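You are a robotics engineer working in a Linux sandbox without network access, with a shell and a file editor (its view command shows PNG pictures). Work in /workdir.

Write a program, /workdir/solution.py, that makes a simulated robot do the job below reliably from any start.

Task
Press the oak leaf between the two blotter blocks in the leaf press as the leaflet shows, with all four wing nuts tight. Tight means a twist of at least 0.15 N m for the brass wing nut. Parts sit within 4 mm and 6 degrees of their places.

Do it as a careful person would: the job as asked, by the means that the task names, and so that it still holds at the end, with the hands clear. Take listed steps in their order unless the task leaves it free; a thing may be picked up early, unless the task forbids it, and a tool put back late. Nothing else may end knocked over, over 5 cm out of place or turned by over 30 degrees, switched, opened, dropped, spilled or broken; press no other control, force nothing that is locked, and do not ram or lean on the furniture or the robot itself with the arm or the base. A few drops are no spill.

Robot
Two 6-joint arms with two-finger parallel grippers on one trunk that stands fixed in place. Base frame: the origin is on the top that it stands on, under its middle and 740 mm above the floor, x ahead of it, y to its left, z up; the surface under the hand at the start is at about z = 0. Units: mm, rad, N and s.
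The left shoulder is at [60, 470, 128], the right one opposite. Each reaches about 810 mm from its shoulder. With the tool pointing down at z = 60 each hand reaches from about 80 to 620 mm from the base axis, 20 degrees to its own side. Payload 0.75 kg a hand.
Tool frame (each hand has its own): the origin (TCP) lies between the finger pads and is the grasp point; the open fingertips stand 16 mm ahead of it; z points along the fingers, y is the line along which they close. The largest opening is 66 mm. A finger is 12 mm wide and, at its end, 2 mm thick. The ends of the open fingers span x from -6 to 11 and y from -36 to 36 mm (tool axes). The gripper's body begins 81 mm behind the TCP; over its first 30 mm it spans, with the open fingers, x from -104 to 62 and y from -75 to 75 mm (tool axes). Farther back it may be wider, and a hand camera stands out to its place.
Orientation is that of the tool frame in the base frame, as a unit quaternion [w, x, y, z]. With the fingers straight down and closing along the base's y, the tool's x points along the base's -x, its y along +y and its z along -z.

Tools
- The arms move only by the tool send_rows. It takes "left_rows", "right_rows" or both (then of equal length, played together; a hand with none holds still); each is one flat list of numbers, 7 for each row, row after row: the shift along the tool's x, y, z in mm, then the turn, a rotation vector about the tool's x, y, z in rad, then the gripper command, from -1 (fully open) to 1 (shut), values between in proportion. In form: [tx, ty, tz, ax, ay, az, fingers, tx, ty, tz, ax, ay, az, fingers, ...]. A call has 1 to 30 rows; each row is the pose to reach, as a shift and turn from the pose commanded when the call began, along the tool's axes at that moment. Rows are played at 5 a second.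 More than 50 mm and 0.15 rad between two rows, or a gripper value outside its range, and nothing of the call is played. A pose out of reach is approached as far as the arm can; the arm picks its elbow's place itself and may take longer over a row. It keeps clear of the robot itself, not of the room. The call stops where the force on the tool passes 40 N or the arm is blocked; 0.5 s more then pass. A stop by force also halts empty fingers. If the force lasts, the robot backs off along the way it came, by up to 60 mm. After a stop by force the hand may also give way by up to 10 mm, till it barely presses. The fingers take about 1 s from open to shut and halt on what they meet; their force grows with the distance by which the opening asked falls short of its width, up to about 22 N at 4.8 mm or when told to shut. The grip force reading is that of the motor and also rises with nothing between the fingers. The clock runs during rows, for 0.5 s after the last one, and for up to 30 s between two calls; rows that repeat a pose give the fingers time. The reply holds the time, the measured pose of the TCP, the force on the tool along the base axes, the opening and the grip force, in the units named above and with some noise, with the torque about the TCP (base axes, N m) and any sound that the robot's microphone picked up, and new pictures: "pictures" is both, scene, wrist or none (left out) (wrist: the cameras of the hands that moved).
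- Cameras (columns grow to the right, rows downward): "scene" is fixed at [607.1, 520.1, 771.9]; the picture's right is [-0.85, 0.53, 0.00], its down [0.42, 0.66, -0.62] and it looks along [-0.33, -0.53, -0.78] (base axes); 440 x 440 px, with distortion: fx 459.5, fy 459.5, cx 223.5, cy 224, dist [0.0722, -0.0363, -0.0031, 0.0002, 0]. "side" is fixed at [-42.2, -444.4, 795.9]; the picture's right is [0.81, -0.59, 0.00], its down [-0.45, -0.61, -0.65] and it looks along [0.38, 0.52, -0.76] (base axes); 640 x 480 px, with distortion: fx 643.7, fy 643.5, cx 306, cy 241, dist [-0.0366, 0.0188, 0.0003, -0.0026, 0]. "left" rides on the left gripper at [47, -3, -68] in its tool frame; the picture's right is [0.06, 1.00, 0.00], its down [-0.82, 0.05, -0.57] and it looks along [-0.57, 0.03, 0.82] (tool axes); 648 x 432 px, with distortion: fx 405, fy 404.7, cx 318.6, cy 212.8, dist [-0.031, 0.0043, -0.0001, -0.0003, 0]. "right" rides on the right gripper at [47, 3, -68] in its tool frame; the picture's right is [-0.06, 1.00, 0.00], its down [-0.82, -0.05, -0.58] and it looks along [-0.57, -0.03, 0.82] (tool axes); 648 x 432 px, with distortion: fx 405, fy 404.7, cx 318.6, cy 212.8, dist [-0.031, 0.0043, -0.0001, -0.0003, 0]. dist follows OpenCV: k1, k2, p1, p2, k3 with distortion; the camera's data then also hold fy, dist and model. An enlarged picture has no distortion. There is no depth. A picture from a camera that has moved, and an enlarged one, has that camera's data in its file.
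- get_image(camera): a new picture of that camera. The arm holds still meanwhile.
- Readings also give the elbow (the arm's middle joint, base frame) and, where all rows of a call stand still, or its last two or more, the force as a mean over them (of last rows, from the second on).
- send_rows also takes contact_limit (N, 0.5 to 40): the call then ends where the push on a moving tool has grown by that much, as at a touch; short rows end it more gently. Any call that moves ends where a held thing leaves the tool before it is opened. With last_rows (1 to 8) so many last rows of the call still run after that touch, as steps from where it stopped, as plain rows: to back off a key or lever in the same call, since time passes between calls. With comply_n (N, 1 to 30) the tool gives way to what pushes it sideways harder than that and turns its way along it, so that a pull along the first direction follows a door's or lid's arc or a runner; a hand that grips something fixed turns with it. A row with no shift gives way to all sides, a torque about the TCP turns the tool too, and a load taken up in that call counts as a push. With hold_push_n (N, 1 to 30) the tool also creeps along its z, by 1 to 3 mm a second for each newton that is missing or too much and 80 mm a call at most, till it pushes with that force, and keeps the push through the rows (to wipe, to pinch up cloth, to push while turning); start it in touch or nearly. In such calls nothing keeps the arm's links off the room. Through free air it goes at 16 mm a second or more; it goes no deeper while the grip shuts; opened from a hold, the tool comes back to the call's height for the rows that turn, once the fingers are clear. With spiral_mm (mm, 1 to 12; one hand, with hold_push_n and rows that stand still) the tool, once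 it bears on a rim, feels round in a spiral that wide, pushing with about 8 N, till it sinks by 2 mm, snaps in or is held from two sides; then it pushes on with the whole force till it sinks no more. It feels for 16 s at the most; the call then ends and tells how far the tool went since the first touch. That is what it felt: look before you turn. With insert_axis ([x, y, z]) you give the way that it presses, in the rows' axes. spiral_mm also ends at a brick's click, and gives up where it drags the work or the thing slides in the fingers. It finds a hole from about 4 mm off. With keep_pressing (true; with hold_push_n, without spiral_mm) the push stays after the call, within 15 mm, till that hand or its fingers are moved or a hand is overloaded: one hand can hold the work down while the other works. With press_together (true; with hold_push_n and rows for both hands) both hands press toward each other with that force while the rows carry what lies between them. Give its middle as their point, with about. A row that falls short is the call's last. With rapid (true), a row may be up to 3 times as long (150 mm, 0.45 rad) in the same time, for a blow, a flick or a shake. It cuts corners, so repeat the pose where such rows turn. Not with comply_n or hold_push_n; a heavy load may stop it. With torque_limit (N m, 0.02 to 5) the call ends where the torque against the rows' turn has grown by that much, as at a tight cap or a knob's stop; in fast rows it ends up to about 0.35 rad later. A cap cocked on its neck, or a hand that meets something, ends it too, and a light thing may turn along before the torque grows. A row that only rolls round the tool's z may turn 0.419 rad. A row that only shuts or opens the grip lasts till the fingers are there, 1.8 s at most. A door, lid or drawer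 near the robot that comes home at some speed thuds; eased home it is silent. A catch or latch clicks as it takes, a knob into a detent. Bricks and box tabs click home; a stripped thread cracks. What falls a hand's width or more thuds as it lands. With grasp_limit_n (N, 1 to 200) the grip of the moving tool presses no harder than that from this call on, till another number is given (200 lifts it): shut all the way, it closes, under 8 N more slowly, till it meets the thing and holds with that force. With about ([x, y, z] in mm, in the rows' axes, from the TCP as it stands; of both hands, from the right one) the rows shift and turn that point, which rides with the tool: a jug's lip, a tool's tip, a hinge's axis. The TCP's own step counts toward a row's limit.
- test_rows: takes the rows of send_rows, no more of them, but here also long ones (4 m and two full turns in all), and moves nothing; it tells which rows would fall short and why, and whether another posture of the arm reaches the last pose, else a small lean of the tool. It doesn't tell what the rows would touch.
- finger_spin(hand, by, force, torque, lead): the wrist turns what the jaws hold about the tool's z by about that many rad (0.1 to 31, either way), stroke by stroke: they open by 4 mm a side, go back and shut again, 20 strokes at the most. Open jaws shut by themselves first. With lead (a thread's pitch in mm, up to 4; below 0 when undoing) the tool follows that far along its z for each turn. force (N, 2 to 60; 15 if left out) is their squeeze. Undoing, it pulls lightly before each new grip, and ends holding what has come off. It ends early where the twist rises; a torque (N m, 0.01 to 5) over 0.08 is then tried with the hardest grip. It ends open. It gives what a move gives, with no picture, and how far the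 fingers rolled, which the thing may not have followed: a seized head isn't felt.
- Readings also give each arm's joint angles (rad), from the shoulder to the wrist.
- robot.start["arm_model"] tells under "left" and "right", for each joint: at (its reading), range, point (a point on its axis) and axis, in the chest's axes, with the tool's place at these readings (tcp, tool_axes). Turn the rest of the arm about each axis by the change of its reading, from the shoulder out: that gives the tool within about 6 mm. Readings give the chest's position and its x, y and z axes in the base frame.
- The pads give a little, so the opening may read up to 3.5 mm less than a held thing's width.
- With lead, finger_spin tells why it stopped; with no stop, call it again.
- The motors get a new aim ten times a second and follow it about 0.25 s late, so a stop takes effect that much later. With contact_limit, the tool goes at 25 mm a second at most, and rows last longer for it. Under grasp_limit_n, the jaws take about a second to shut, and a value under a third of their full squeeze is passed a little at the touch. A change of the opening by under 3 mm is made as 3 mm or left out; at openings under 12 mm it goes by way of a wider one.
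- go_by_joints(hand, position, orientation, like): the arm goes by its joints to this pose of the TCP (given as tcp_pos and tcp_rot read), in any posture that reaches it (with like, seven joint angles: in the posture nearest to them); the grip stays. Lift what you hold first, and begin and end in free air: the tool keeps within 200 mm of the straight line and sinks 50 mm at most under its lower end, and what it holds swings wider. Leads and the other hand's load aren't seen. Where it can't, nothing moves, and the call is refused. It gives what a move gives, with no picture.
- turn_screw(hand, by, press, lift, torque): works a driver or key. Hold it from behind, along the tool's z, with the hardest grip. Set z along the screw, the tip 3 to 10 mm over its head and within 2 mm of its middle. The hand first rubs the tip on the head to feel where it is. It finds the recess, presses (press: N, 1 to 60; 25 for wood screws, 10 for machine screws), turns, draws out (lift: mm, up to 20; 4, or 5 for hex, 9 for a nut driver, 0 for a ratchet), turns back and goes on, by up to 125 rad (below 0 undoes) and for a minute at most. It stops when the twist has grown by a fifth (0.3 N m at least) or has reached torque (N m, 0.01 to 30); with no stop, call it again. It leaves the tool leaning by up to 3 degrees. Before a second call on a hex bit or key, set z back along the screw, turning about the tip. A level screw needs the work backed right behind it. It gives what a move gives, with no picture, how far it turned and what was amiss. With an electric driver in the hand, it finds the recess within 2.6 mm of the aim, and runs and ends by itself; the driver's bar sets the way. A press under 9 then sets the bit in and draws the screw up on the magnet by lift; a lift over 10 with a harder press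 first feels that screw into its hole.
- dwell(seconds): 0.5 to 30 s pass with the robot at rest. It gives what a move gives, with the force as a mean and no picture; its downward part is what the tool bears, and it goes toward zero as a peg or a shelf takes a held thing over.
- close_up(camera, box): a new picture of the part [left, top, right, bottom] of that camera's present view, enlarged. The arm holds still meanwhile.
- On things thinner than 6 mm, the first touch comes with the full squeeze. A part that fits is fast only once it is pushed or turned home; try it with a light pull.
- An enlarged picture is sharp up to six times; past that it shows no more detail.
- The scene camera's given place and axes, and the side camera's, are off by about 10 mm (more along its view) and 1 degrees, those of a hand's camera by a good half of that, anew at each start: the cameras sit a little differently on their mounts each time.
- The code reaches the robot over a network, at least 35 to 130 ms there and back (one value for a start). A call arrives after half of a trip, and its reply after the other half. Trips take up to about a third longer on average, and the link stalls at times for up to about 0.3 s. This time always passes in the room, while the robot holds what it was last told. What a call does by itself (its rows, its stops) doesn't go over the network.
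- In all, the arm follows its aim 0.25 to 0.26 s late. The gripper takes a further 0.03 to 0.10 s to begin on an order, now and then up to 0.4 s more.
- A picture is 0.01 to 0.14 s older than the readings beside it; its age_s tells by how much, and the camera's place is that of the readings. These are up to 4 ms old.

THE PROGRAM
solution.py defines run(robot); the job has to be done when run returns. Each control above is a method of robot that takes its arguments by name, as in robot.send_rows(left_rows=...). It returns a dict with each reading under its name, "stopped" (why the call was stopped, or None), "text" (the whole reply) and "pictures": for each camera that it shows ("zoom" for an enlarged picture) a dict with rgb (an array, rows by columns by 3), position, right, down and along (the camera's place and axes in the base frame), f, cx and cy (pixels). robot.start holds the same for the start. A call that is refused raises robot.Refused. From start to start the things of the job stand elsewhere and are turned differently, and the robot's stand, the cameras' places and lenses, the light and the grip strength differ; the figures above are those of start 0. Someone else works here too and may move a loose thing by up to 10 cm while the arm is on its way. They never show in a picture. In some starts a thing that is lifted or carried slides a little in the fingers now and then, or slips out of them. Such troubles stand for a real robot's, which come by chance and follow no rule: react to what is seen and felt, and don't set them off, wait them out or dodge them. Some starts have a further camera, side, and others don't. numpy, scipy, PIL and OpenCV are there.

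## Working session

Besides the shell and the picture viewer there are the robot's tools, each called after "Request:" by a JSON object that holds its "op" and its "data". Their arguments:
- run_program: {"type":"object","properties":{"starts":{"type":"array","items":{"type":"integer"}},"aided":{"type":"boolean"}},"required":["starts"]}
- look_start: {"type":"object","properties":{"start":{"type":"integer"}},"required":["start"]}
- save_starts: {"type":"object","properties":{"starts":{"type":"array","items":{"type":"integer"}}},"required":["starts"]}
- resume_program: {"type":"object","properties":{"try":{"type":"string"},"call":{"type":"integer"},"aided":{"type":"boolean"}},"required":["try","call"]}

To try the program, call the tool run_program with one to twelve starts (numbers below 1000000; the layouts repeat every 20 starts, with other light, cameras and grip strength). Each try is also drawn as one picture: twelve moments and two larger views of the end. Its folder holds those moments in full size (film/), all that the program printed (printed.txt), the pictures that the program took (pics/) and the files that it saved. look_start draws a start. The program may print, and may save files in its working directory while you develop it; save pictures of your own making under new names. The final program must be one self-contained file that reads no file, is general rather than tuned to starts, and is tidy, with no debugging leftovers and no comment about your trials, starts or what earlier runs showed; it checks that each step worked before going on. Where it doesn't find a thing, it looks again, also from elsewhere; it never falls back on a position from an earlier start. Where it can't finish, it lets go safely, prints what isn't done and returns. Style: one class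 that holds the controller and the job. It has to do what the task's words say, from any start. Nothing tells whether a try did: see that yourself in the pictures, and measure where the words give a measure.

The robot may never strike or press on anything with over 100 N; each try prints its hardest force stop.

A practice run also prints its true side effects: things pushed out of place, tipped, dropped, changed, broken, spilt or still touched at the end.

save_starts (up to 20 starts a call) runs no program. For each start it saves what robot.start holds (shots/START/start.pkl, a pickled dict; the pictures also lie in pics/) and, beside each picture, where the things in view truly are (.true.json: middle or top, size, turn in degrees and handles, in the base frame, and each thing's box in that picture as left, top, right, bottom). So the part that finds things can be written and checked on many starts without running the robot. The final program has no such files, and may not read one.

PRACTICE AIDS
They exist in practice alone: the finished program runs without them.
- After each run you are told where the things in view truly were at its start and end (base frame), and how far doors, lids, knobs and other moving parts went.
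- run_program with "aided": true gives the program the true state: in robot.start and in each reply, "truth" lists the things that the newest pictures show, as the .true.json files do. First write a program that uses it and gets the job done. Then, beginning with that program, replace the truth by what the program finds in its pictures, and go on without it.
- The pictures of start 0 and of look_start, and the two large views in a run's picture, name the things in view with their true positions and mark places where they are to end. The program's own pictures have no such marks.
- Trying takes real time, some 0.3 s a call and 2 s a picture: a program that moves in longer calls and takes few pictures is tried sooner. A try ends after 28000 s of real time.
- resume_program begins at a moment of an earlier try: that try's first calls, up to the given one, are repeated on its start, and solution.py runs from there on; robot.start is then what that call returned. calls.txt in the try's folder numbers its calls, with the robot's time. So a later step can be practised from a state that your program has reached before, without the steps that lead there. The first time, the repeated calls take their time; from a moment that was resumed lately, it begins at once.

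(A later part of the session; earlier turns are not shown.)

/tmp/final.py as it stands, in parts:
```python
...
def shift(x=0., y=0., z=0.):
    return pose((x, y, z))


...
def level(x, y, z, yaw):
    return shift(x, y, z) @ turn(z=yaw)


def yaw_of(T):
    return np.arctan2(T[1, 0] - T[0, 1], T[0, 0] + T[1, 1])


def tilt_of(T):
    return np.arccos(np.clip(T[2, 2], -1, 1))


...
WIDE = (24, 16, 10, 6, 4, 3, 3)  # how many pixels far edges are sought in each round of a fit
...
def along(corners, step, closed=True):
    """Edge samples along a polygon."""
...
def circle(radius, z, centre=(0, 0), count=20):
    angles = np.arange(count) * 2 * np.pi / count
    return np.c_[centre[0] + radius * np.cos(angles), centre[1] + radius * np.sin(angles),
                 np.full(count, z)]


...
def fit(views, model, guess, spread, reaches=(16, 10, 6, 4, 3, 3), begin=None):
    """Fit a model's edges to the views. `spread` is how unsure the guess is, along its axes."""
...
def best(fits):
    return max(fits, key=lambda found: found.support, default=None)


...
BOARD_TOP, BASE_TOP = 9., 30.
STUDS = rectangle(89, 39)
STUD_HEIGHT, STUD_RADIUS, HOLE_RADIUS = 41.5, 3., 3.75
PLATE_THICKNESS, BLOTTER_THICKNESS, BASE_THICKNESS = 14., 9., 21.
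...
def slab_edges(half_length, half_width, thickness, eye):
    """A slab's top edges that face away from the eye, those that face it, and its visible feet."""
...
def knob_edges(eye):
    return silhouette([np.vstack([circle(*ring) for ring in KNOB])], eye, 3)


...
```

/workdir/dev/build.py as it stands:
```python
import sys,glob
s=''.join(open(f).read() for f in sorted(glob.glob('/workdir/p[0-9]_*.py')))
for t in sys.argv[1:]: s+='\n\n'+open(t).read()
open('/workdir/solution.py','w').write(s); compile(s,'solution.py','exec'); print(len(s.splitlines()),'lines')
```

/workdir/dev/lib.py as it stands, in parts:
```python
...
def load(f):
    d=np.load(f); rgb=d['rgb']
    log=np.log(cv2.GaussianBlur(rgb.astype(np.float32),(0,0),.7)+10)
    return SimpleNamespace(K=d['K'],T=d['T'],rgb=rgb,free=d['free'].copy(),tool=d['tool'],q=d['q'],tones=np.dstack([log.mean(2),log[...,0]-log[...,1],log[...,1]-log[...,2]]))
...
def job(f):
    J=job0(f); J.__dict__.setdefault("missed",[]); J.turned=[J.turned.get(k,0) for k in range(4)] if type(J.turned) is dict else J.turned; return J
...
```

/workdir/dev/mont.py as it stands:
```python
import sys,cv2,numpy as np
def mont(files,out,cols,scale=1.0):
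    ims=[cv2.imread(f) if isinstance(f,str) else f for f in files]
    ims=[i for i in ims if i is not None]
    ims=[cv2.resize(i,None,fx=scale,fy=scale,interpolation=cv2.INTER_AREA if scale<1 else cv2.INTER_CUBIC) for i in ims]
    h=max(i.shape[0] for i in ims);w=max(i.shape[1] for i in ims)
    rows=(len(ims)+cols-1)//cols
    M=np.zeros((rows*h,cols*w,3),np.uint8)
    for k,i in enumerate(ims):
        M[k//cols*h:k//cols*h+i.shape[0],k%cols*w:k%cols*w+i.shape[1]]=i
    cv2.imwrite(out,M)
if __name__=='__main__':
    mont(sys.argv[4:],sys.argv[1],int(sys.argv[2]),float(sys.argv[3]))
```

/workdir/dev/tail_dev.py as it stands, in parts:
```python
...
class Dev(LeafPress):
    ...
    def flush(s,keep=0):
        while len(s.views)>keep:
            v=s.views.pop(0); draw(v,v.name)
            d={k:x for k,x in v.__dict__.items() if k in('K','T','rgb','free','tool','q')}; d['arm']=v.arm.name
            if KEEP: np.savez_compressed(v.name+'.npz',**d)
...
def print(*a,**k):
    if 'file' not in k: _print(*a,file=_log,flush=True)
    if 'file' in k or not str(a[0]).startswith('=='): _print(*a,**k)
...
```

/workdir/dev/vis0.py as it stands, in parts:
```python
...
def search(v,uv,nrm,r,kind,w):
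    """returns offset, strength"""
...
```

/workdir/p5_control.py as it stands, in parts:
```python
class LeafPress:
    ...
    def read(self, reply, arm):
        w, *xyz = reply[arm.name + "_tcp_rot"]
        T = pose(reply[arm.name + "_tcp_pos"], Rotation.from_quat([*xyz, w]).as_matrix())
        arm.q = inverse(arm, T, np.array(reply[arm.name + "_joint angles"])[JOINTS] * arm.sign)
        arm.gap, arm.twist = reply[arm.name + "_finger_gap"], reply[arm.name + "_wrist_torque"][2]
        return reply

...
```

Request:
{"op": "run_program", "data": {"starts": [224,228,231,232,234,235,238,239,240,243,246,257]}}

```text
start 224: the program ran to its end; ended at 1748 s after 1316 calls; force stops 0; side effects: none; picture: runs/076_start224/film.png
truly, at the start (base frame, mm): leaf press base middle [297.0, 29.0, 40.0], turned 25.0 degrees; blotter block middle [210.0, 220.0, 26.0], turned -90.0 degrees; blotter block middle [390.0, 220.0, 26.0], turned -90.0 degrees; orange oak leaf middle [300.0, 225.0, 22.0], turned -90.0 degrees; press top plate middle [230.0, -255.0, 43.0], turned -90.0 degrees; brass wing nut middle [335.0, -215.0, 20.0], turned -90.0 degrees; brass wing nut middle [405.0, -215.0, 20.0], turned -90.0 degrees; brass wing nut middle [335.0, -295.0, 20.0], turned -90.0 degrees; brass wing nut middle [405.0, -295.0, 20.0], turned -90.0 degrees; press parts board middle [305.0, -15.0, 11.0], turned -90.0 degrees; leaf press leaflet middle [561.0, 4.0, 133.0], turned -89.0 degrees
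truly, at the end (base frame, mm): leaf press base middle [297.0, 28.0, 40.0], turned 24.0 degrees; blotter block middle [297.0, 30.0, 44.0], turned 24.0 degrees; blotter block middle [297.0, 28.0, 33.0], turned 24.0 degrees; orange oak leaf middle [293.0, 27.0, 39.0], turned 24.0 degrees; press top plate middle [296.0, 29.0, 72.0], turned -156.0 degrees; brass wing nut middle [200.0, 27.0, 73.0], turned 91.0 degrees; brass wing nut middle [232.0, -44.0, 73.0], turned 105.0 degrees; brass wing nut middle [363.0, 100.0, 73.0], turned 140.0 degrees; brass wing nut middle [394.0, 29.0, 73.0], turned 158.0 degrees; striped runner middle [341.0, 479.0, 15.0], its own corners [[341.0, 455.0, 1.0], [194.0, 528.0, 25.0], [211.0, 397.0, 1.0], [498.0, 447.0, 1.0]], 25% lying open; press parts board middle [305.0, -15.0, 11.0], turned -90.0 degrees
Trying again: the left arm was stopped: stopped in row 5 (left hand): the held thing left the tool; the commanded pose is now the measured one
The leaf is pressed.

start 228: the program ran to its end; ended at 1801 s after 1274 calls; force stops 0; side effects: none; picture: runs/076_start228/film.png
truly, at the start (base frame, mm): leaf press base middle [291.0, 26.0, 40.0], turned 1.0 degrees; blotter block middle [217.0, 320.0, 26.0], turned -92.0 degrees; blotter block middle [397.0, 313.0, 26.0], turned -92.0 degrees; orange oak leaf middle [307.0, 322.0, 22.0], turned -92.0 degrees; press top plate middle [218.0, -155.0, 43.0], turned -92.0 degrees; brass wing nut middle [325.0, -120.0, 20.0], turned -92.0 degrees; brass wing nut middle [394.0, -122.0, 20.0], turned -92.0 degrees; brass wing nut middle [321.0, -199.0, 20.0], turned -92.0 degrees; brass wing nut middle [400.0, -204.0, 16.0], turned -92.0 degrees; press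 parts board middle [302.0, 82.0, 11.0], turned -92.0 degrees; leaf press leaflet middle [575.0, 85.0, 133.0], turned -90.0 degrees
truly, at the end (base frame, mm): leaf press base middle [292.0, 27.0, 40.0], turned 0.0 degrees; blotter block middle [290.0, 27.0, 44.0], turned 0.0 degrees; blotter block middle [291.0, 28.0, 33.0], turned 0.0 degrees; orange oak leaf middle [287.0, 26.0, 39.0], turned 0.0 degrees; press top plate middle [292.0, 28.0, 72.0], turned -180.0 degrees; brass wing nut middle [381.0, -12.0, 73.0], turned 84.0 degrees; brass wing nut middle [203.0, -12.0, 73.0], turned 107.0 degrees; brass wing nut middle [203.0, 66.0, 73.0], turned 75.0 degrees; brass wing nut middle [381.0, 66.0, 73.0], turned 132.0 degrees; striped runner middle [341.0, 579.0, 15.0], its own corners [[341.0, 555.0, 1.0], [194.0, 628.0, 25.0], [211.0, 497.0, 1.0], [498.0, 547.0, 1.0]], 25% lying open; press parts board middle [302.0, 82.0, 11.0], turned -92.0 degrees; leaf press leaflet middle [575.0, 85.0, 133.0], turned -90.0 degrees
Trying again: the fingers slipped off a wing nut
Trying again: the fingers slipped off a wing nut
Trying again: the fingers slipped off a wing nut
The leaf is pressed.

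start 231: the program ran to its end; ended at 1670 s after 1226 calls; force stops 0; side effects: none; picture: runs/076_start231/film.png
truly, at the start (base frame, mm): leaf press base middle [277.0, -8.0, 40.0], turned -179.0 degrees; blotter block middle [222.0, 228.0, 26.0], turned -92.0 degrees; blotter block middle [402.0, 220.0, 26.0], turned -92.0 degrees; orange oak leaf middle [312.0, 229.0, 22.0], turned -92.0 degrees; press top plate middle [221.0, -247.0, 43.0], turned -92.0 degrees; brass wing nut middle [328.0, -212.0, 20.0], turned -92.0 degrees; brass wing nut middle [398.0, -215.0, 20.0], turned -92.0 degrees; brass wing nut middle [340.0, -297.0, 16.0], turned 118.0 degrees; brass wing nut middle [394.0, -295.0, 20.0], turned -92.0 degrees; press parts board middle [306.0, -11.0, 11.0], turned -92.0 degrees; leaf press leaflet middle [575.0, -15.0, 133.0], turned -90.0 degrees
truly, at the end (base frame, mm): leaf press base middle [277.0, -5.0, 40.0], turned -180.0 degrees; blotter block middle [275.0, -4.0, 44.0], turned 0.0 degrees; blotter block middle [277.0, -5.0, 33.0], turned 0.0 degrees; orange oak leaf middle [271.0, -4.0, 39.0], turned 0.0 degrees; press top plate middle [277.0, -4.0, 72.0], turned -180.0 degrees; brass wing nut middle [366.0, -44.0, 73.0], turned 99.0 degrees; brass wing nut middle [188.0, 34.0, 73.0], turned 70.0 degrees; brass wing nut middle [366.0, 34.0, 73.0], turned -53.0 degrees; brass wing nut middle [188.0, -44.0, 73.0], turned 124.0 degrees; striped runner middle [341.0, 480.0, 15.0], its own corners [[341.0, 455.0, 1.0], [194.0, 528.0, 25.0], [211.0, 397.0, 1.0], [498.0, 448.0, 1.0]], 25% lying open; press parts board middle [306.0, -11.0, 11.0], turned -93.0 degrees
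The leaf is pressed.

start 232: the program ran to its end; ended at 1541 s after 1138 calls; force stops 0; side effects: none; picture: runs/076_start232/film.png
truly, at the start (base frame, mm): leaf press base middle [323.0, -81.0, 40.0], turned 179.0 degrees; blotter block middle [259.0, 175.0, 26.0], turned -90.0 degrees; blotter block middle [439.0, 177.0, 26.0], turned -90.0 degrees; orange oak leaf middle [349.0, 181.0, 22.0], turned -90.0 degrees; press top plate middle [283.0, -299.0, 43.0], turned -90.0 degrees; brass wing nut middle [388.0, -258.0, 20.0], turned -90.0 degrees; brass wing nut middle [458.0, -258.0, 20.0], turned -90.0 degrees; brass wing nut middle [374.0, -317.0, 16.0], turned -37.0 degrees; brass wing nut middle [459.0, -338.0, 20.0], turned -90.0 degrees; press parts board middle [356.0, -59.0, 11.0], turned -90.0 degrees; leaf press leaflet middle [619.0, -40.0, 133.0], turned -92.0 degrees; striped runner middle [391.0, 429.0, 15.0], its own corners [[391.0, 405.0, 1.0], [244.0, 478.0, 25.0], [261.0, 347.0, 1.0], [548.0, 397.0, 1.0]], 25% lying open
truly, at the end (base frame, mm): leaf press base middle [322.0, -80.0, 40.0], turned 178.0 degrees; blotter block middle [321.0, -79.0, 33.0], turned 177.0 degrees; blotter block middle [321.0, -80.0, 44.0], turned -2.0 degrees; orange oak leaf middle [325.0, -80.0, 39.0], turned 178.0 degrees; press top plate middle [322.0, -81.0, 72.0], turned 178.0 degrees; brass wing nut middle [232.0, -115.0, 73.0], turned 94.0 degrees; brass wing nut middle [410.0, -122.0, 73.0], turned 83.0 degrees; brass wing nut middle [413.0, -44.0, 73.0], turned 74.0 degrees; brass wing nut middle [235.0, -37.0, 73.0], turned 86.0 degrees; striped runner middle [391.0, 429.0, 15.0], its own corners [[391.0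, 405.0, 1.0], [244.0, 478.0, 25.0], [261.0, 347.0, 1.0], [548.0, 397.0, 1.0]], 25% lying open; press parts board middle [356.0, -58.0, 11.0], turned -90.0 degrees
Trying again: the fingers slipped off a wing nut
The leaf is pressed.

start 234: the program ran to its end; ended at 1758 s after 1233 calls; force stops 0; side effects: none; picture: runs/076_start234/film.png
truly, at the start (base frame, mm): leaf press base middle [295.0, 74.0, 40.0], turned 14.0 degrees; blotter block middle [263.0, 282.0, 26.0], turned -90.0 degrees; blotter block middle [443.0, 282.0, 26.0], turned -90.0 degrees; orange oak leaf middle [353.0, 287.0, 22.0], turned -90.0 degrees; press top plate middle [284.0, -193.0, 43.0], turned -90.0 degrees; brass wing nut middle [389.0, -153.0, 20.0], turned -90.0 degrees; brass wing nut middle [459.0, -153.0, 20.0], turned -90.0 degrees; brass wing nut middle [381.0, -222.0, 16.0], turned -79.0 degrees; brass wing nut middle [444.0, -219.0, 16.0], turned -172.0 degrees; press parts board middle [358.0, 47.0, 11.0], turned -90.0 degrees; leaf press leaflet middle [623.0, 29.0, 133.0], turned -91.0 degrees
truly, at the end (base frame, mm): leaf press base middle [296.0, 75.0, 40.0], turned 13.0 degrees; blotter block middle [295.0, 76.0, 33.0], turned 13.0 degrees; blotter block middle [296.0, 76.0, 44.0], turned 13.0 degrees; orange oak leaf middle [291.0, 74.0, 39.0], turned 13.0 degrees; press top plate middle [296.0, 77.0, 72.0], turned -167.0 degrees; brass wing nut middle [201.0, 93.0, 73.0], turned 132.0 degrees; brass wing nut middle [218.0, 17.0, 73.0], turned 111.0 degrees; brass wing nut middle [374.0, 133.0, 73.0], turned 148.0 degrees; brass wing nut middle [392.0, 57.0, 73.0], turned -18.0 degrees; striped runner middle [391.0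, 530.0, 15.0], its own corners [[391.0, 505.0, 1.0], [244.0, 578.0, 25.0], [261.0, 447.0, 1.0], [548.0, 498.0, 1.0]], 25% lying open; press parts board middle [358.0, 47.0, 11.0], turned -90.0 degrees
The leaf is pressed.

start 235: the program ran to its end; ended at 1808 s after 1342 calls; force stops 0; side effects: none; picture: runs/076_start235/film.png
truly, at the start (base frame, mm): leaf press base middle [347.0, 24.0, 40.0], turned -11.0 degrees; blotter block middle [261.0, 298.0, 26.0], turned -90.0 degrees; blotter block middle [441.0, 297.0, 26.0], turned -90.0 degrees; orange oak leaf middle [351.0, 302.0, 22.0], turned -90.0 degrees; press top plate middle [278.0, -177.0, 43.0], turned -90.0 degrees; brass wing nut middle [366.0, -133.0, 16.0], turned -11.0 degrees; brass wing nut middle [454.0, -138.0, 20.0], turned -90.0 degrees; brass wing nut middle [383.0, -218.0, 20.0], turned -90.0 degrees; brass wing nut middle [453.0, -218.0, 20.0], turned -90.0 degrees; press parts board middle [355.0, 62.0, 11.0], turned -90.0 degrees; leaf press leaflet middle [620.0, 100.0, 133.0], turned -89.0 degrees
truly, at the end (base frame, mm): leaf press base middle [323.0, 26.0, 40.0], turned -11.0 degrees; blotter block middle [323.0, 26.0, 33.0], turned -10.0 degrees; blotter block middle [322.0, 28.0, 44.0], turned -10.0 degrees; orange oak leaf middle [318.0, 28.0, 39.0], turned -10.0 degrees; press top plate middle [323.0, 26.0, 72.0], turned -11.0 degrees; brass wing nut middle [417.0, 48.0, 73.0], turned 144.0 degrees; brass wing nut middle [403.0, -29.0, 73.0], turned 75.0 degrees; brass wing nut middle [242.0, 81.0, 73.0], turned -32.0 degrees; brass wing nut middle [228.0, 4.0, 73.0], turned 95.0 degrees; striped runner middle [391.0, 530.0, 15.0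], its own corners [[391.0, 505.0, 1.0], [244.0, 578.0, 25.0], [261.0, 447.0, 1.0], [548.0, 498.0, 1.0]], 25% lying open; press parts board middle [355.0, 62.0, 11.0], turned -90.0 degrees; leaf press leaflet middle [620.0, 100.0, 133.0], turned -89.0 degrees
The leaf is pressed.

start 238: the program ran to its end; ended at 1665 s after 1183 calls; force stops 0; side effects: none; picture: runs/076_start238/film.png
truly, at the start (base frame, mm): leaf press base middle [251.0, 48.0, 40.0], turned 66.0 degrees; blotter block middle [210.0, 254.0, 26.0], turned -89.0 degrees; blotter block middle [390.0, 258.0, 26.0], turned -89.0 degrees; orange oak leaf middle [300.0, 261.0, 22.0], turned -89.0 degrees; press top plate middle [239.0, -220.0, 43.0], turned -89.0 degrees; brass wing nut middle [343.0, -178.0, 20.0], turned -89.0 degrees; brass wing nut middle [413.0, -177.0, 20.0], turned -89.0 degrees; brass wing nut middle [345.0, -258.0, 20.0], turned -89.0 degrees; brass wing nut middle [415.0, -257.0, 20.0], turned -89.0 degrees; press parts board middle [310.0, 21.0, 11.0], turned -89.0 degrees; leaf press leaflet middle [575.0, -15.0, 133.0], turned -90.0 degrees; striped runner middle [341.0, 479.0, 15.0], its own corners [[341.0, 455.0, 1.0], [194.0, 528.0, 25.0], [211.0, 397.0, 1.0], [498.0, 447.0, 1.0]], 25% lying open
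truly, at the end (base frame, mm): leaf press base middle [249.0, 50.0, 40.0], turned 64.0 degrees; blotter block middle [249.0, 51.0, 33.0], turned -116.0 degrees; blotter block middle [251.0, 50.0, 44.0], turned -116.0 degrees; orange oak leaf middle [252.0, 54.0, 39.0], turned -116.0 degrees; press top plate middle [250.0, 49.0, 72.0], turned -116.0 degrees; brass wing nut middle [323.0, 113.0, 73.0], turned 145.0 degrees; brass wing nut middle [176.0, -14.0, 73.0], turned 116.0 degrees; brass wing nut middle [253.0, 147.0, 73.0], turned 161.0 degrees; brass wing nut middle [246.0, -47.0, 73.0], turned 82.0 degrees; striped runner middle [341.0, 479.0, 15.0], its own corners [[341.0, 455.0, 1.0], [194.0, 528.0, 25.0], [211.0, 397.0, 1.0], [498.0, 447.0, 1.0]], 25% lying open; press parts board middle [310.0, 21.0, 11.0], turned -89.0 degrees
The leaf is pressed.

start 239: the program ran to its end; ended at 1715 s after 1338 calls; force stops 0; side effects: none; picture: runs/076_start239/film.png
truly, at the start (base frame, mm): leaf press base middle [251.0, 67.0, 40.0], turned 104.0 degrees; blotter block middle [212.0, 284.0, 26.0], turned -91.0 degrees; blotter block middle [392.0, 280.0, 26.0], turned -91.0 degrees; orange oak leaf middle [302.0, 287.0, 22.0], turned -91.0 degrees; press top plate middle [221.0, -191.0, 43.0], turned -91.0 degrees; brass wing nut middle [327.0, -154.0, 20.0], turned -91.0 degrees; brass wing nut middle [397.0, -155.0, 20.0], turned -91.0 degrees; brass wing nut middle [312.0, -249.0, 16.0], turned -128.0 degrees; brass wing nut middle [392.0, -263.0, 16.0], turned -113.0 degrees; press parts board middle [302.0, 47.0, 11.0], turned -91.0 degrees; leaf press leaflet middle [575.0, 35.0, 133.0], turned -90.0 degrees
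truly, at the end (base frame, mm): leaf press base middle [261.0, 58.0, 40.0], turned 98.0 degrees; blotter block middle [262.0, 58.0, 33.0], turned -83.0 degrees; blotter block middle [260.0, 58.0, 44.0], turned -82.0 degrees; orange oak leaf middle [260.0, 62.0, 39.0], turned -82.0 degrees; press top plate middle [260.0, 58.0, 72.0], turned -82.0 degrees; brass wing nut middle [311.0, -25.0, 73.0], turned 74.0 degrees; brass wing nut middle [234.0, -36.0, 73.0], turned 101.0 degrees; brass wing nut middle [210.0, 141.0, 73.0], turned -36.0 degrees; brass wing nut middle [287.0, 151.0, 73.0], turned -46.0 degrees; striped runner middle [341.0, 530.0, 15.0], its own corners [[341.0, 505.0, 1.0], [194.0, 578.0, 25.0], [211.0, 447.0, 1.0], [498.0, 498.0, 1.0]], 25% lying open; press parts board middle [302.0, 47.0, 11.0], turned -91.0 degrees; leaf press leaflet middle [575.0, 35.0, 133.0], turned -90.0 degrees
Trying again: a wing nut is not where it was
The leaf is pressed.

start 240: the program ran to its end; ended at 1751 s after 1338 calls; force stops 0; side effects: none; picture: runs/076_start240/film.png
truly, at the start (base frame, mm): leaf press base middle [333.0, 8.0, 40.0], turned 13.0 degrees; blotter block middle [268.0, 281.0, 26.0], turned -91.0 degrees; blotter block middle [448.0, 279.0, 26.0], turned -91.0 degrees; orange oak leaf middle [358.0, 285.0, 22.0], turned -91.0 degrees; press top plate middle [282.0, -194.0, 43.0], turned -91.0 degrees; brass wing nut middle [388.0, -155.0, 20.0], turned -91.0 degrees; brass wing nut middle [458.0, -156.0, 20.0], turned -91.0 degrees; brass wing nut middle [387.0, -235.0, 20.0], turned -91.0 degrees; brass wing nut middle [457.0, -236.0, 20.0], turned -91.0 degrees; press parts board middle [360.0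, 45.0, 11.0], turned -91.0 degrees; leaf press leaflet middle [618.0, 46.0, 133.0], turned -90.0 degrees
truly, at the end (base frame, mm): leaf press base middle [303.0, -10.0, 40.0], turned 7.0 degrees; blotter block middle [303.0, -9.0, 33.0], turned 8.0 degrees; blotter block middle [302.0, -12.0, 44.0], turned 7.0 degrees; orange oak leaf middle [307.0, -10.0, 39.0], turned -173.0 degrees; press top plate middle [302.0, -11.0, 72.0], turned -173.0 degrees; brass wing nut middle [219.0, -60.0, 73.0], turned 74.0 degrees; brass wing nut middle [396.0, -38.0, 73.0], turned 71.0 degrees; brass wing nut middle [386.0, 39.0, 73.0], turned 162.0 degrees; brass wing nut middle [210.0, 18.0, 73.0], turned 113.0 degrees; striped runner middle [391.0, 529.0, 15.0], its own corners [[391.0, 505.0, 1.0], [244.0, 578.0, 25.0], [261.0, 447.0, 1.0], [548.0, 497.0, 1.0]], 25% lying open; press parts board middle [360.0, 45.0, 11.0], turned -91.0 degrees
Trying again: the left arm was stopped: stopped in row 6 (left hand): the held thing left the tool; the commanded pose is now the measured one
Trying again: the right arm was stopped: stopped in row 3 (right hand): the held thing left the tool; the commanded pose is now the measured one
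The leaf is pressed.

start 243: the program ran to its end; ended at 1450 s after 514 calls; force stops 0; side effects: none; picture: runs/076_start243/film.png
truly, at the start (base frame, mm): leaf press base middle [298.0, 115.0, 40.0], turned -29.0 degrees; blotter block middle [260.0, 320.0, 26.0], turned -90.0 degrees; blotter block middle [440.0, 320.0, 26.0], turned -90.0 degrees; orange oak leaf middle [350.0, 325.0, 22.0], turned -90.0 degrees; press top plate middle [280.0, -155.0, 43.0], turned -90.0 degrees; brass wing nut middle [385.0, -115.0, 20.0], turned -90.0 degrees; brass wing nut middle [455.0, -115.0, 20.0], turned -90.0 degrees; brass wing nut middle [395.0, -192.0, 16.0], turned -108.0 degrees; brass wing nut middle [455.0, -195.0, 20.0], turned -90.0 degrees; press parts board middle [355.0, 85.0, 11.0], turned -90.0 degrees; leaf press leaflet middle [619.0, 58.0, 133.0], turned -91.0 degrees
truly, at the end (base frame, mm): leaf press base middle [298.0, 115.0, 40.0], turned -29.0 degrees; blotter block middle [297.0, 116.0, 33.0], turned -29.0 degrees; blotter block middle [298.0, 116.0, 44.0], turned -29.0 degrees; orange oak leaf middle [294.0, 118.0, 39.0], turned -28.0 degrees; press top plate middle [297.0, 115.0, 72.0], turned -29.0 degrees; brass wing nut middle [385.0, -115.0, 20.0], turned -90.0 degrees; brass wing nut middle [455.0, -115.0, 20.0], turned -90.0 degrees; brass wing nut middle [395.0, -192.0, 16.0], turned -108.0 degrees; brass wing nut middle [455.0, -195.0, 20.0], turned -90.0 degrees; striped runner middle [391.0, 579.0, 15.0], its own corners [[391.0, 555.0, 1.0], [244.0, 628.0, 25.0], [261.0, 497.0, 1.0], [548.0, 547.0, 1.0]], 25% lying open; press parts board middle [355.0, 85.0, 11.0], turned -90.0 degrees
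Trying again: the top plate does not lie flat on the blotter
Trying again: the top plate was not found
Trying again: the top plate was not found
Trying again: the top plate was not found
Trying again: the top plate was not found
Trying again: the top plate was not found
Trying again: the top plate was not found
Trying again: the top plate was not found
Not done: the top plate is not in the press; 4 wing nuts are not tight

start 246: the program ran to its end; ended at 1623 s after 1236 calls; force stops 0; side effects: none; picture: runs/076_start246/film.png
truly, at the start (base frame, mm): leaf press base middle [245.0, -1.0, 40.0], turned 31.0 degrees; blotter block middle [210.0, 220.0, 26.0], turned -90.0 degrees; blotter block middle [390.0, 220.0, 26.0], turned -90.0 degrees; orange oak leaf middle [300.0, 225.0, 22.0], turned -90.0 degrees; press top plate middle [230.0, -255.0, 43.0], turned -90.0 degrees; brass wing nut middle [345.0, -225.0, 15.0], turned 96.0 degrees; brass wing nut middle [416.0, -207.0, 16.0], turned -70.0 degrees; brass wing nut middle [335.0, -295.0, 20.0], turned -90.0 degrees; brass wing nut middle [414.0, -280.0, 16.0], turned -104.0 degrees; press parts board middle [305.0, -15.0, 11.0], turned -90.0 degrees; leaf press leaflet middle [564.0, -4.0, 133.0], turned -91.0 degrees
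truly, at the end (base frame, mm): leaf press base middle [246.0, 1.0, 40.0], turned 30.0 degrees; blotter block middle [246.0, 0.0, 44.0], turned -150.0 degrees; blotter block middle [247.0, 1.0, 33.0], turned -151.0 degrees; orange oak leaf middle [251.0, 3.0, 39.0], turned -150.0 degrees; press top plate middle [247.0, 1.0, 72.0], turned -150.0 degrees; brass wing nut middle [343.0, 12.0, 73.0], turned -27.0 degrees; brass wing nut middle [149.0, -9.0, 73.0], turned -90.0 degrees; brass wing nut middle [188.0, -77.0, 73.0], turned 89.0 degrees; brass wing nut middle [304.0, 80.0, 73.0], turned -25.0 degrees; striped runner middle [341.0, 480.0, 15.0], its own corners [[341.0, 455.0, 1.0], [194.0, 528.0, 25.0], [211.0, 397.0, 1.0], [498.0, 448.0, 1.0]], 25% lying open; press parts board middle [305.0, -15.0, 11.0], turned -90.0 degrees
The leaf is pressed.

start 257: the program ran to its end; ended at 1714 s after 1294 calls; force stops 0; side effects: none; picture: runs/076_start257/film.png
truly, at the start (base frame, mm): leaf press base middle [320.0, 14.0, 40.0], turned -176.0 degrees; blotter block middle [257.0, 270.0, 26.0], turned -90.0 degrees; blotter block middle [437.0, 271.0, 26.0], turned -90.0 degrees; orange oak leaf middle [347.0, 275.0, 22.0], turned -90.0 degrees; press top plate middle [279.0, -205.0, 43.0], turned -90.0 degrees; brass wing nut middle [384.0, -165.0, 20.0], turned -90.0 degrees; brass wing nut middle [454.0, -164.0, 20.0], turned -90.0 degrees; brass wing nut middle [385.0, -245.0, 20.0], turned -90.0 degrees; brass wing nut middle [455.0, -244.0, 20.0], turned -90.0 degrees; press parts board middle [353.0, 35.0, 11.0], turned -90.0 degrees; leaf press leaflet middle [612.0, 10.0, 133.0], turned -89.0 degrees
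truly, at the end (base frame, mm): leaf press base middle [311.0, 5.0, 40.0], turned -177.0 degrees; blotter block middle [310.0, 5.0, 33.0], turned 3.0 degrees; blotter block middle [311.0, 5.0, 44.0], turned 3.0 degrees; orange oak leaf middle [306.0, 4.0, 39.0], turned 3.0 degrees; press top plate middle [311.0, 6.0, 72.0], turned -177.0 degrees; brass wing nut middle [224.0, -39.0, 73.0], turned 105.0 degrees; brass wing nut middle [402.0, -30.0, 73.0], turned 100.0 degrees; brass wing nut middle [220.0, 39.0, 73.0], turned 67.0 degrees; brass wing nut middle [398.0, 48.0, 73.0], turned -95.0 degrees; striped runner middle [391.0, 530.0, 15.0], its own corners [[391.0, 505.0, 1.0], [244.0, 578.0, 25.0], [261.0, 447.0, 1.0], [548.0, 498.0, 1.0]], 25% lying open; press parts board middle [353.0, 35.0, 11.0], turned -90.0 degrees
The leaf is pressed.
```

```bash
cd /workdir; ls runs/076_start243/pics/*.png | xargs -n1 basename | tr '\n' ' ' | cut -c1-900; grep -n "get_image" runs/076_start243/calls.txt | awk '{print $1}' | cut -d: -f2 | tr '\n' ' ' | cut -c1-400
```

```text
000_left.png 000_right.png 000_scene.png 000_side.png 003_left.png 006_right.png 011_left.png 016_right.png 020_right.png 022_right.png 025_right.png 027_right.png 032_left.png 035_left.png 038_left.png 042_left.png 045_left.png 048_left.png 051_left.png 054_left.png 056_left.png 058_left.png 061_left.png 063_left.png 067_right.png 069_right.png 073_left.png 076_left.png 086_left.png 089_left.png 099_left.png 101_left.png 104_left.png 114_left.png 116_left.png 128_left.png 130_left.png 133_left.png 135_left.png 146_left.png 148_left.png 160_left.png 163_right.png 166_right.png 168_right.png 171_right.png 173_right.png 183_right.png 204_right.png 214_left.png 216_left.png 218_left.png 221_left.png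 223_left.png 225_left.png 228_right.png 230_right.png 233_right.png 235_right.png 237_right.png 239_right.png 242_right.png 244_right.png 246_right.png 249_right.png 251_right.png 253_right.png 
3 6 9 12 15 17 19 21 24 26 28 31 33 35 37 39 41 43 45 47 50 52 55 57 66 68 77 79 81 90 92 103 105 107 109 118 120 131 134 136 138 140 142 151 171 180 182 184 186 188 190 193 195 197 199 201 203 205 207 209 211 213 215 217 219 228 230 232 234 236 238 241 243 245 247 249 251 253 255 257 259 261 263 265 267 276 278 280 282 284 286 289 291 293 295 297 299 301 303 305 307 309 311 313 315 324 326 328 33
```

```bash
cd /workdir && P=runs/076_start243/pics; python3 dev/mont.py /tmp/m.png 2 1 $P/204_right.png $P/214_left.png $P/228_right.png $P/230_right.png $P/233_right.png $P/235_right.png; sed -n '150,172p' runs/076_start243/calls.txt | tr '\n' ';'
```

```text
150 296.5 s send_rows;151 296.6 s get_image;152 299.1 s send_rows;153 300.0 s send_rows;154 301.0 s send_rows;155 301.9 s send_rows;156 302.9 s send_rows;157 303.7 s send_rows;158 304.7 s send_rows;159 305.5 s send_rows;160 306.6 s send_rows;161 307.4 s send_rows;162 308.4 s send_rows;163 312.2 s send_rows;164 313.9 s send_rows;165 315.1 s send_rows;166 316.4 s send_rows;167 317.6 s send_rows;168 318.9 s send_rows;169 320.7 s send_rows;170 322.1 s send_rows;171 322.2 s get_image;172 323.1 s go_by_joints;
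```

View /tmp/m.png

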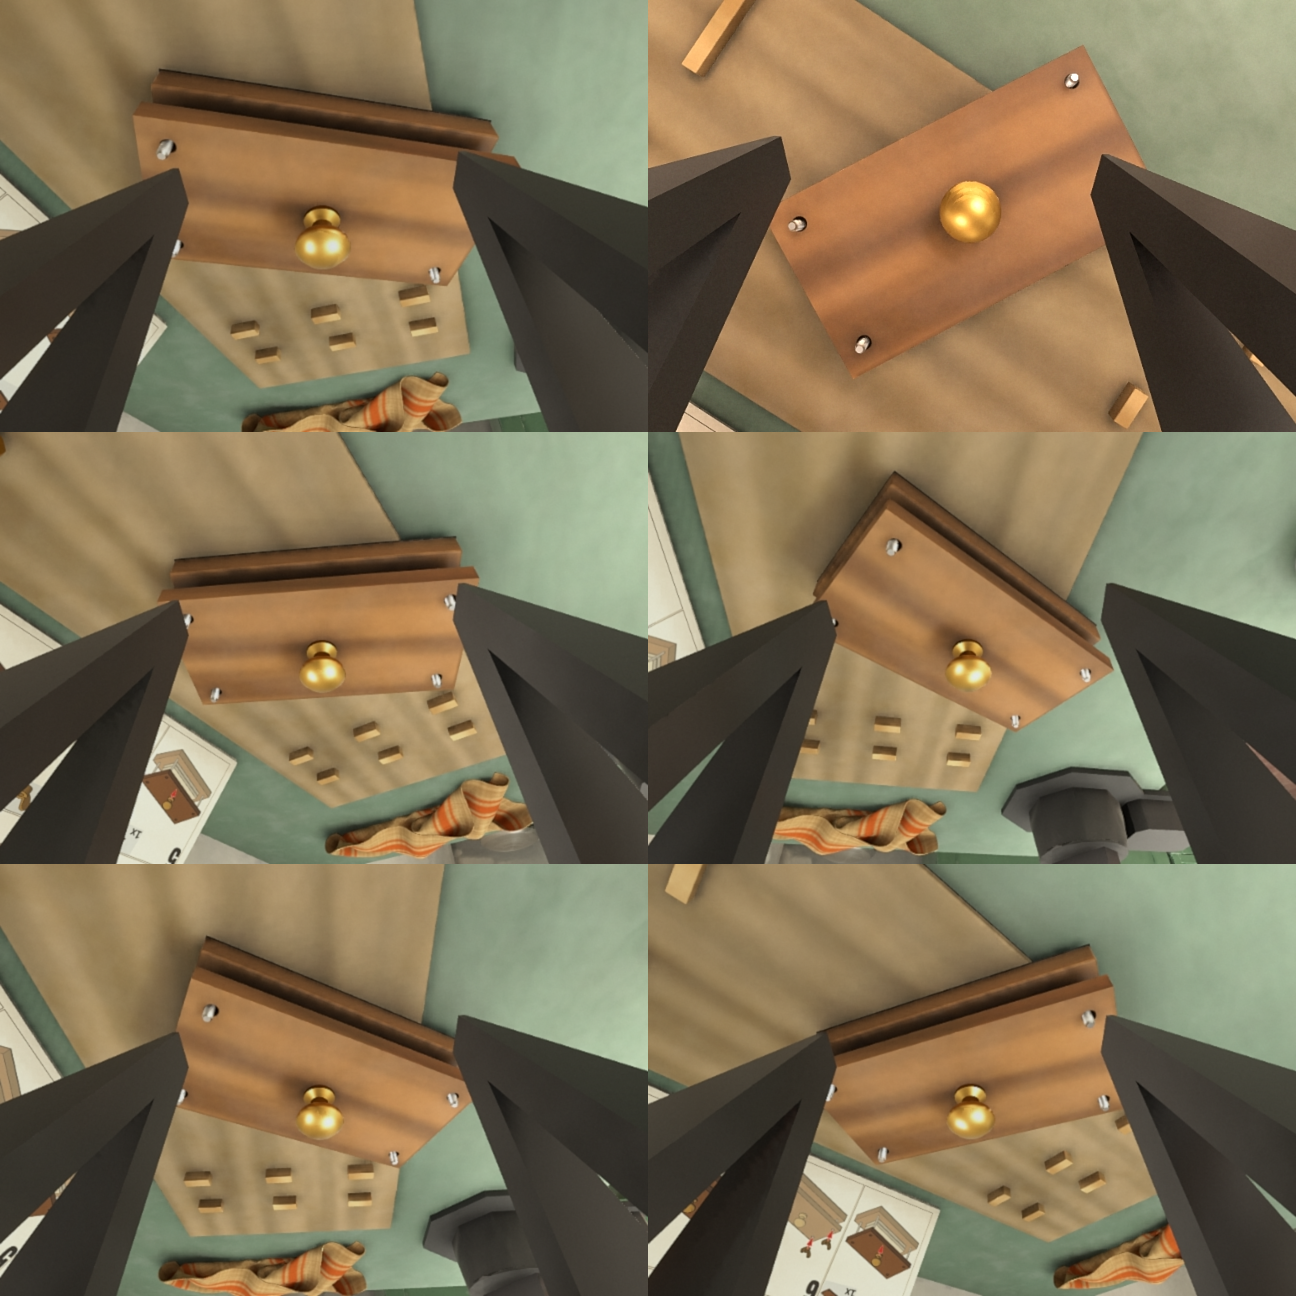

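```bash
cd /workdir && cat > dev/tail_tmp.py <<'E'
class Stop(Dev):
    def next_step(s): return None if len(s.stack)>=4 else super().next_step()
def run(robot):
    global MOST; MOST=1
    J=Stop(robot)
    try: J.run()
    finally: J.flush()
E
python3 dev/build.py dev/tail_dev.py dev/tail_tmp.py
```

```text
1932 lines
```

Request:
{"op": "run_program", "data": {"starts": [243], "aided": true}}

```text
start 243: the program crashed; ended at 540 s after 250 calls; force stops 0; side effects: none; picture: runs/077_start243/film.png
truly, at the start (base frame, mm): leaf press base middle [298.0, 115.0, 40.0], turned -29.0 degrees; blotter block middle [260.0, 320.0, 26.0], turned -90.0 degrees; blotter block middle [440.0, 320.0, 26.0], turned -90.0 degrees; orange oak leaf middle [350.0, 325.0, 22.0], turned -90.0 degrees; press top plate middle [280.0, -155.0, 43.0], turned -90.0 degrees; brass wing nut middle [385.0, -115.0, 20.0], turned -90.0 degrees; brass wing nut middle [455.0, -115.0, 20.0], turned -90.0 degrees; brass wing nut middle [395.0, -192.0, 16.0], turned -108.0 degrees; brass wing nut middle [455.0, -195.0, 20.0], turned -90.0 degrees; press parts board middle [355.0, 85.0, 11.0], turned -90.0 degrees; leaf press leaflet middle [619.0, 58.0, 133.0], turned -91.0 degrees
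truly, at the end (base frame, mm): leaf press base middle [298.0, 115.0, 40.0], turned -29.0 degrees; blotter block middle [298.0, 115.0, 33.0], turned -29.0 degrees; blotter block middle [297.0, 115.0, 44.0], turned -29.0 degrees; orange oak leaf middle [295.0, 117.0, 39.0], turned -29.0 degrees; press top plate middle [299.0, 115.0, 72.0], turned -29.0 degrees; brass wing nut middle [385.0, -115.0, 20.0], turned -90.0 degrees; brass wing nut middle [455.0, -115.0, 20.0], turned -90.0 degrees; brass wing nut middle [395.0, -192.0, 16.0], turned -108.0 degrees; brass wing nut middle [455.0, -195.0, 20.0], turned -90.0 degrees; press parts board middle [355.0, 85.0, 11.0], turned -90.0 degrees; leaf press leaflet middle [619.0, 58.0, 133.0], turned -91.0 degrees
Trying again: the top plate does not lie flat on the blotter
Trying again: the top plate was not found
Traceback (most recent call last):
  File "solution.py", line 1931, in run
    try: J.run()
         ~~~~~^^
  File "solution.py", line 1833, in run
    self.checkpoint(step, in_a_row)
    ~~~~~~~~~~~~~~~^^^^^^^^^^^^^^^^
  File "solution.py", line 1894, in checkpoint
    if s.robot.t>CAP or s.troubles>MOST: raise KeyError('dev cap')
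                                         ^^^^^^^^^^^^^^^^^^^^^^^^^
KeyError: 'dev cap'
```

```bash
cd /workdir && sed -n '/add_part \[.top plate/,$p' runs/077_start243/log.txt | cut -c1-130; ls runs/077_start243/v*.jpg | tail -24 | xargs -n1 basename | tr '\n' ' '; V=($(ls runs/077_start243/v*.jpg | tail -21)); python3 dev/mont.py /tmp/m.png 2 1 ${V[0]} ${V[1]} ${V[7]} ${V[8]}
```

```text
== add_part ['top plate'] call 143 t 266 real 230 cpu 58
 find press 0.98 154 [303.84 113.27  30.36 150.9    0.  ]
  level []
  slanted ['0.92 384']
top plate [ 285.34 -156.19   33.84   89.45    0.  ]
 press 0.99 76 [ 0.09  0.63 -1.34 -0.2 ]
 refit 0.78 106 [-0.82  1.91 -0.25 -0.35 -0.35  0.31]
 at [ 0.44  0.08 -0.18]
 gap 31.3 31
 held top plate 0.61 [ 0.11  0.24 -0.31 -0.33 -0.35  0.04] 31.3
 hover [-1.76  0.42 -4.74 -0.67 -0.47  0.55]
 sunk [ 5.26 -0.08  6.88 -0.76  1.13  0.43]
 in [-0.14  1.88 12.93  1.32 -0.55 -0.01]
 seat [-1.49  0.75  2.89  0.49  0.11 -0.15]
 plate 0.6 [-2.41  4.58  0.71 -5.61  0.09  0.14]
Trying again: the top plate does not lie flat on the blotter
 find press 0.29 74 [288.62 114.69  31.83 150.62   0.  ]
 find press 0.3 29 [315.39 109.02  29.05 151.26   0.  ]
 find press 0.38 73 [296.29 115.44  30.17 150.56   0.  ]
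 find press 0.38 62 [280.53   1.97  27.9   89.55   0.  ]
 find press 0.44 60 [327.11 112.32  31.42 150.92   0.  ]
 find press 0.52 63 [286.4  104.56  27.7  151.05   0.  ]
== add_part ['top plate'] call 202 t 376 real 319 cpu 81
  slanted []
  slanted []
  slanted []
  slanted []
  slanted []
  slanted []
  slanted []
Trying again: the top plate was not found
 find press 0.3 75 [288.3  114.75  31.92 150.61   0.  ]
 find press 0.26 30 [304.49  89.51  29.1  151.36   0.  ]
 find press 0.38 74 [295.95 115.26  30.6  150.61   0.  ]
 find press 0.33 53 [281.53  -0.84  30.13  89.68   0.  ]
 find press 0.44 58 [326.43 112.05  32.46 150.87   0.  ]
 find press 0.53 64 [286.36 104.94  27.37 150.93   0.  ]
v196.jpg v198.jpg v200.jpg v202.jpg v205.jpg v207.jpg v209.jpg v211.jpg v213.jpg v215.jpg v217.jpg v219.jpg v221.jpg v223.jpg v225.jpg v227.jpg v229.jpg v231.jpg v240.jpg v242.jpg v244.jpg v246.jpg v248.jpg v250.jpg 
```

View /tmp/m.png

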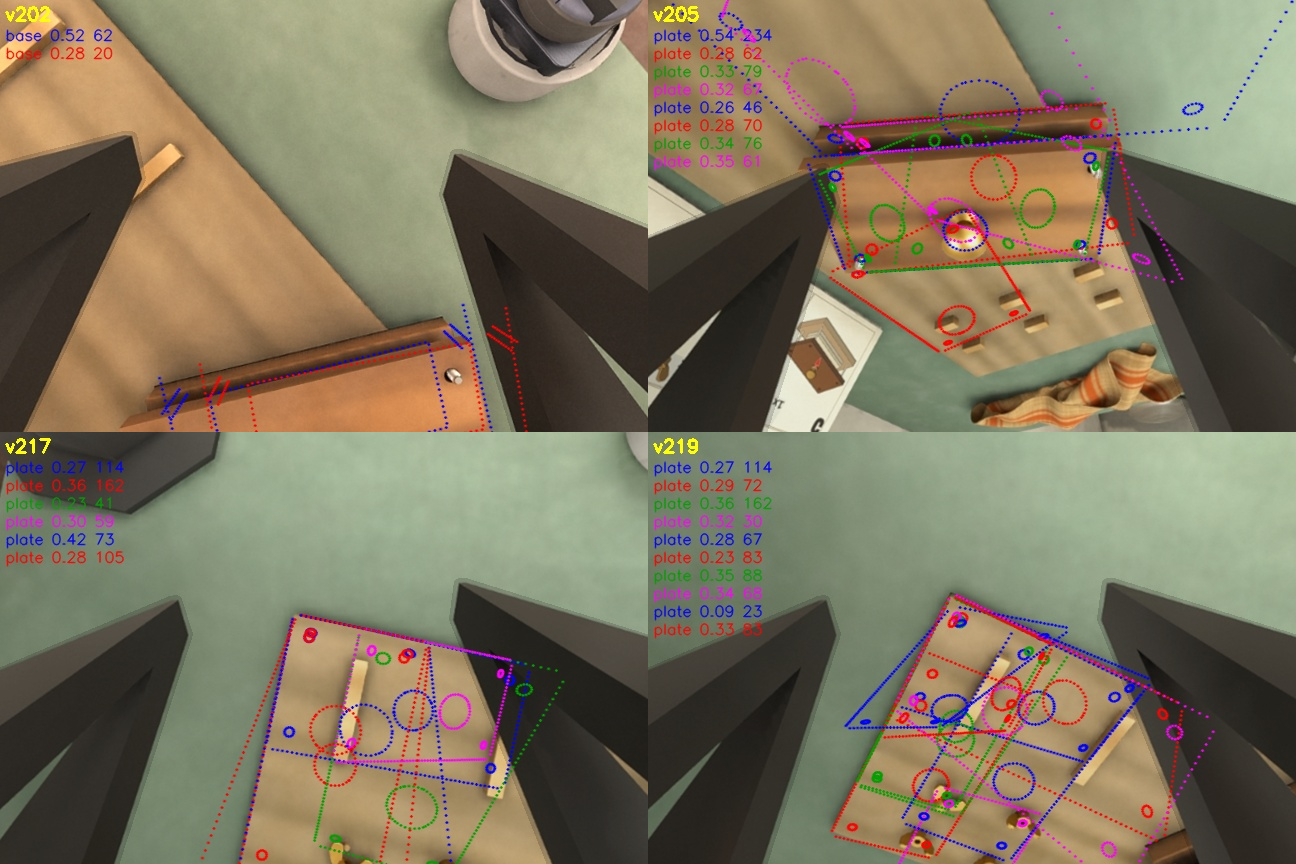

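```bash
cd /workdir && cat > dev/pl.py <<'E'
import sys,re; sys.path.insert(0,'/workdir/dev')
from lib import *
from multiprocessing import Pool
def variant(ns,fs,nk='step',fk='step'):
    def m(eye):
        far,near,feet=slab_edges(105,55,PLATE_THICKNESS,eye)
        holes=np.vstack([along(circle(HOLE_RADIUS,0,s),1.6) for s in STUDS])
        g=[(far,"any",(.5,1,1),.05)]
        if ns: g+=[(near,nk,(1,0,0),ns)]
        if fs: g+=[(feet,fk,(1,0,0),fs)]
        return g+[(holes,"step",(-1,0,0),.25),(knob_edges(eye),"any",(.5,1,1),.15)]
    return m
V={'now':variant(.15,0),'+feet':variant(.15,.15),'n08+feet':variant(.08,.15),'feet':variant(0,.15),'n08+anyfeet':variant(.08,.12,fk='any')}
def cases():
    for d in sorted(glob.glob('/workdir/runs/06[346]_*')+glob.glob('/workdir/runs/07[2357]_*')):
        L=open(d+'/log.txt').read()
        m=re.search(r'\n plate .*\n(?:.*\n)*?== \w+ \[.*?\] call (\d+)',L)
        if not m: continue
        n=int(m[1]); ok='Trying' not in m[0]; J=job(d[14:]+'/c%d'%n)
        vs=sorted((int(os.path.basename(f)[1:-4]),f) for f in glob.glob(d+'/v*.npz')); vs=[f for k,f in vs if k<=n]
        T=level(*J.base[:2,3],BASE_TOP+34,yaw_of(J.base))
        if ok: yield vs[-1],T
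        else:
            yield vs[-7],T
            for f in sorted(glob.glob(d+'/v*.npz')):
                if n<int(os.path.basename(f)[1:-4])<=n+5: yield f,T
def one(c):
    f,T=c; v=load(f); out={}
    for k,m in V.items():
        g=T@shift(1,-1)
        a=fit([v],m,g,[4,4,4,.04,.04,.04],WIDE); b=best([a,fit([v],m,g,[4,4,4,.04,.04,.04],WIDE[3:])])
        out[k]=[(x.share,norm((x.T-T)[:2,3]),(x.T-T)[2,3],np.degrees(tilt_of(x.T))) for x in(a,b)]
    return f,np.degrees(np.pi-tilt_of(v.T)),out
if __name__=='__main__':
    R=Pool(2).map(one,list(cases())); print(len(R))
    for k in V:
        for i in(0,1):
            A=np.array([r[2][k][i] for r in R]); print('%-12s'%k,i,'share',np.percentile(A[:,0],[0,10,50]),'xy',np.percentile(A[:,1],[50,90,100]),'z',np.percentile(A[:,2],[0,50,100]),'tilt',np.percentile(A[:,3],[50,90,100]))
    for f,a,o in R:
        if o['now'][0][3]>2 or o['now'][0][0]<.66: print(f[14:],round(a),*['%s %.2f/%.1f %.2f/%.1f |'%(k,x[0][0],x[0][3],x[1][0],x[1][3]) for k,x in o.items()])
E
python3 dev/pl.py
```

```text
60
now          0 share [0.57 0.7  0.74] xy [0.02 0.55 5.19] z [-2.49  0.59  2.41] tilt [0.67 0.99 7.09]
now          1 share [0.68 0.72 0.74] xy [0.02 0.65 3.05] z [-0.5   0.6   1.86] tilt [0.63 0.93 1.3 ]
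+feet        0 share [0.68 0.71 0.74] xy [0.02 0.49 3.21] z [-0.61  0.59  1.86] tilt [0.67 0.91 1.3 ]
+feet        1 share [0.68 0.72 0.74] xy [0.02 0.69 3.21] z [-0.6   0.59  1.86] tilt [0.67 0.93 1.3 ]
n08+feet     0 share [0.68 0.71 0.74] xy [0.02 0.49 3.21] z [-0.61  0.59  1.86] tilt [0.67 0.91 1.3 ]
n08+feet     1 share [0.68 0.72 0.74] xy [0.02 0.69 3.21] z [-0.6   0.59  1.86] tilt [0.67 0.93 1.3 ]
feet         0 share [0.66 0.7  0.74] xy [0.02 0.46 4.02] z [-1.63  0.59  1.86] tilt [0.65 0.98 1.3 ]
feet         1 share [0.66 0.7  0.74] xy [0.02 0.67 4.02] z [-1.63  0.6   1.86] tilt [0.63 0.98 1.3 ]
n08+anyfeet  0 share [0.68 0.71 0.74] xy [0.02 0.49 3.18] z [-0.6   0.59  1.86] tilt [0.67 0.91 1.3 ]
n08+anyfeet  1 share [0.68 0.72 0.74] xy [0.02 0.7  3.18] z [-0.6   0.59  1.86] tilt [0.67 0.93 1.3 ]
077_start243/v183.npz 45 now 0.60/5.6 0.79/0.6 | +feet 0.82/0.7 0.82/0.7 | n08+feet 0.82/0.7 0.82/0.7 | feet 0.77/0.4 0.76/0.4 | n08+anyfeet 0.82/0.7 0.82/0.7 |
077_start243/v205.npz 44 now 0.61/7.1 0.73/0.6 | +feet 0.78/0.7 0.78/0.7 | n08+feet 0.78/0.7 0.78/0.7 | feet 0.72/0.5 0.72/0.5 | n08+anyfeet 0.79/0.7 0.79/0.7 |
077_start243/v207.npz 45 now 0.57/4.5 0.79/0.6 | +feet 0.75/0.7 0.75/0.7 | n08+feet 0.75/0.7 0.75/0.7 | feet 0.66/1.2 0.66/1.2 | n08+anyfeet 0.78/0.7 0.78/0.7 |
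```

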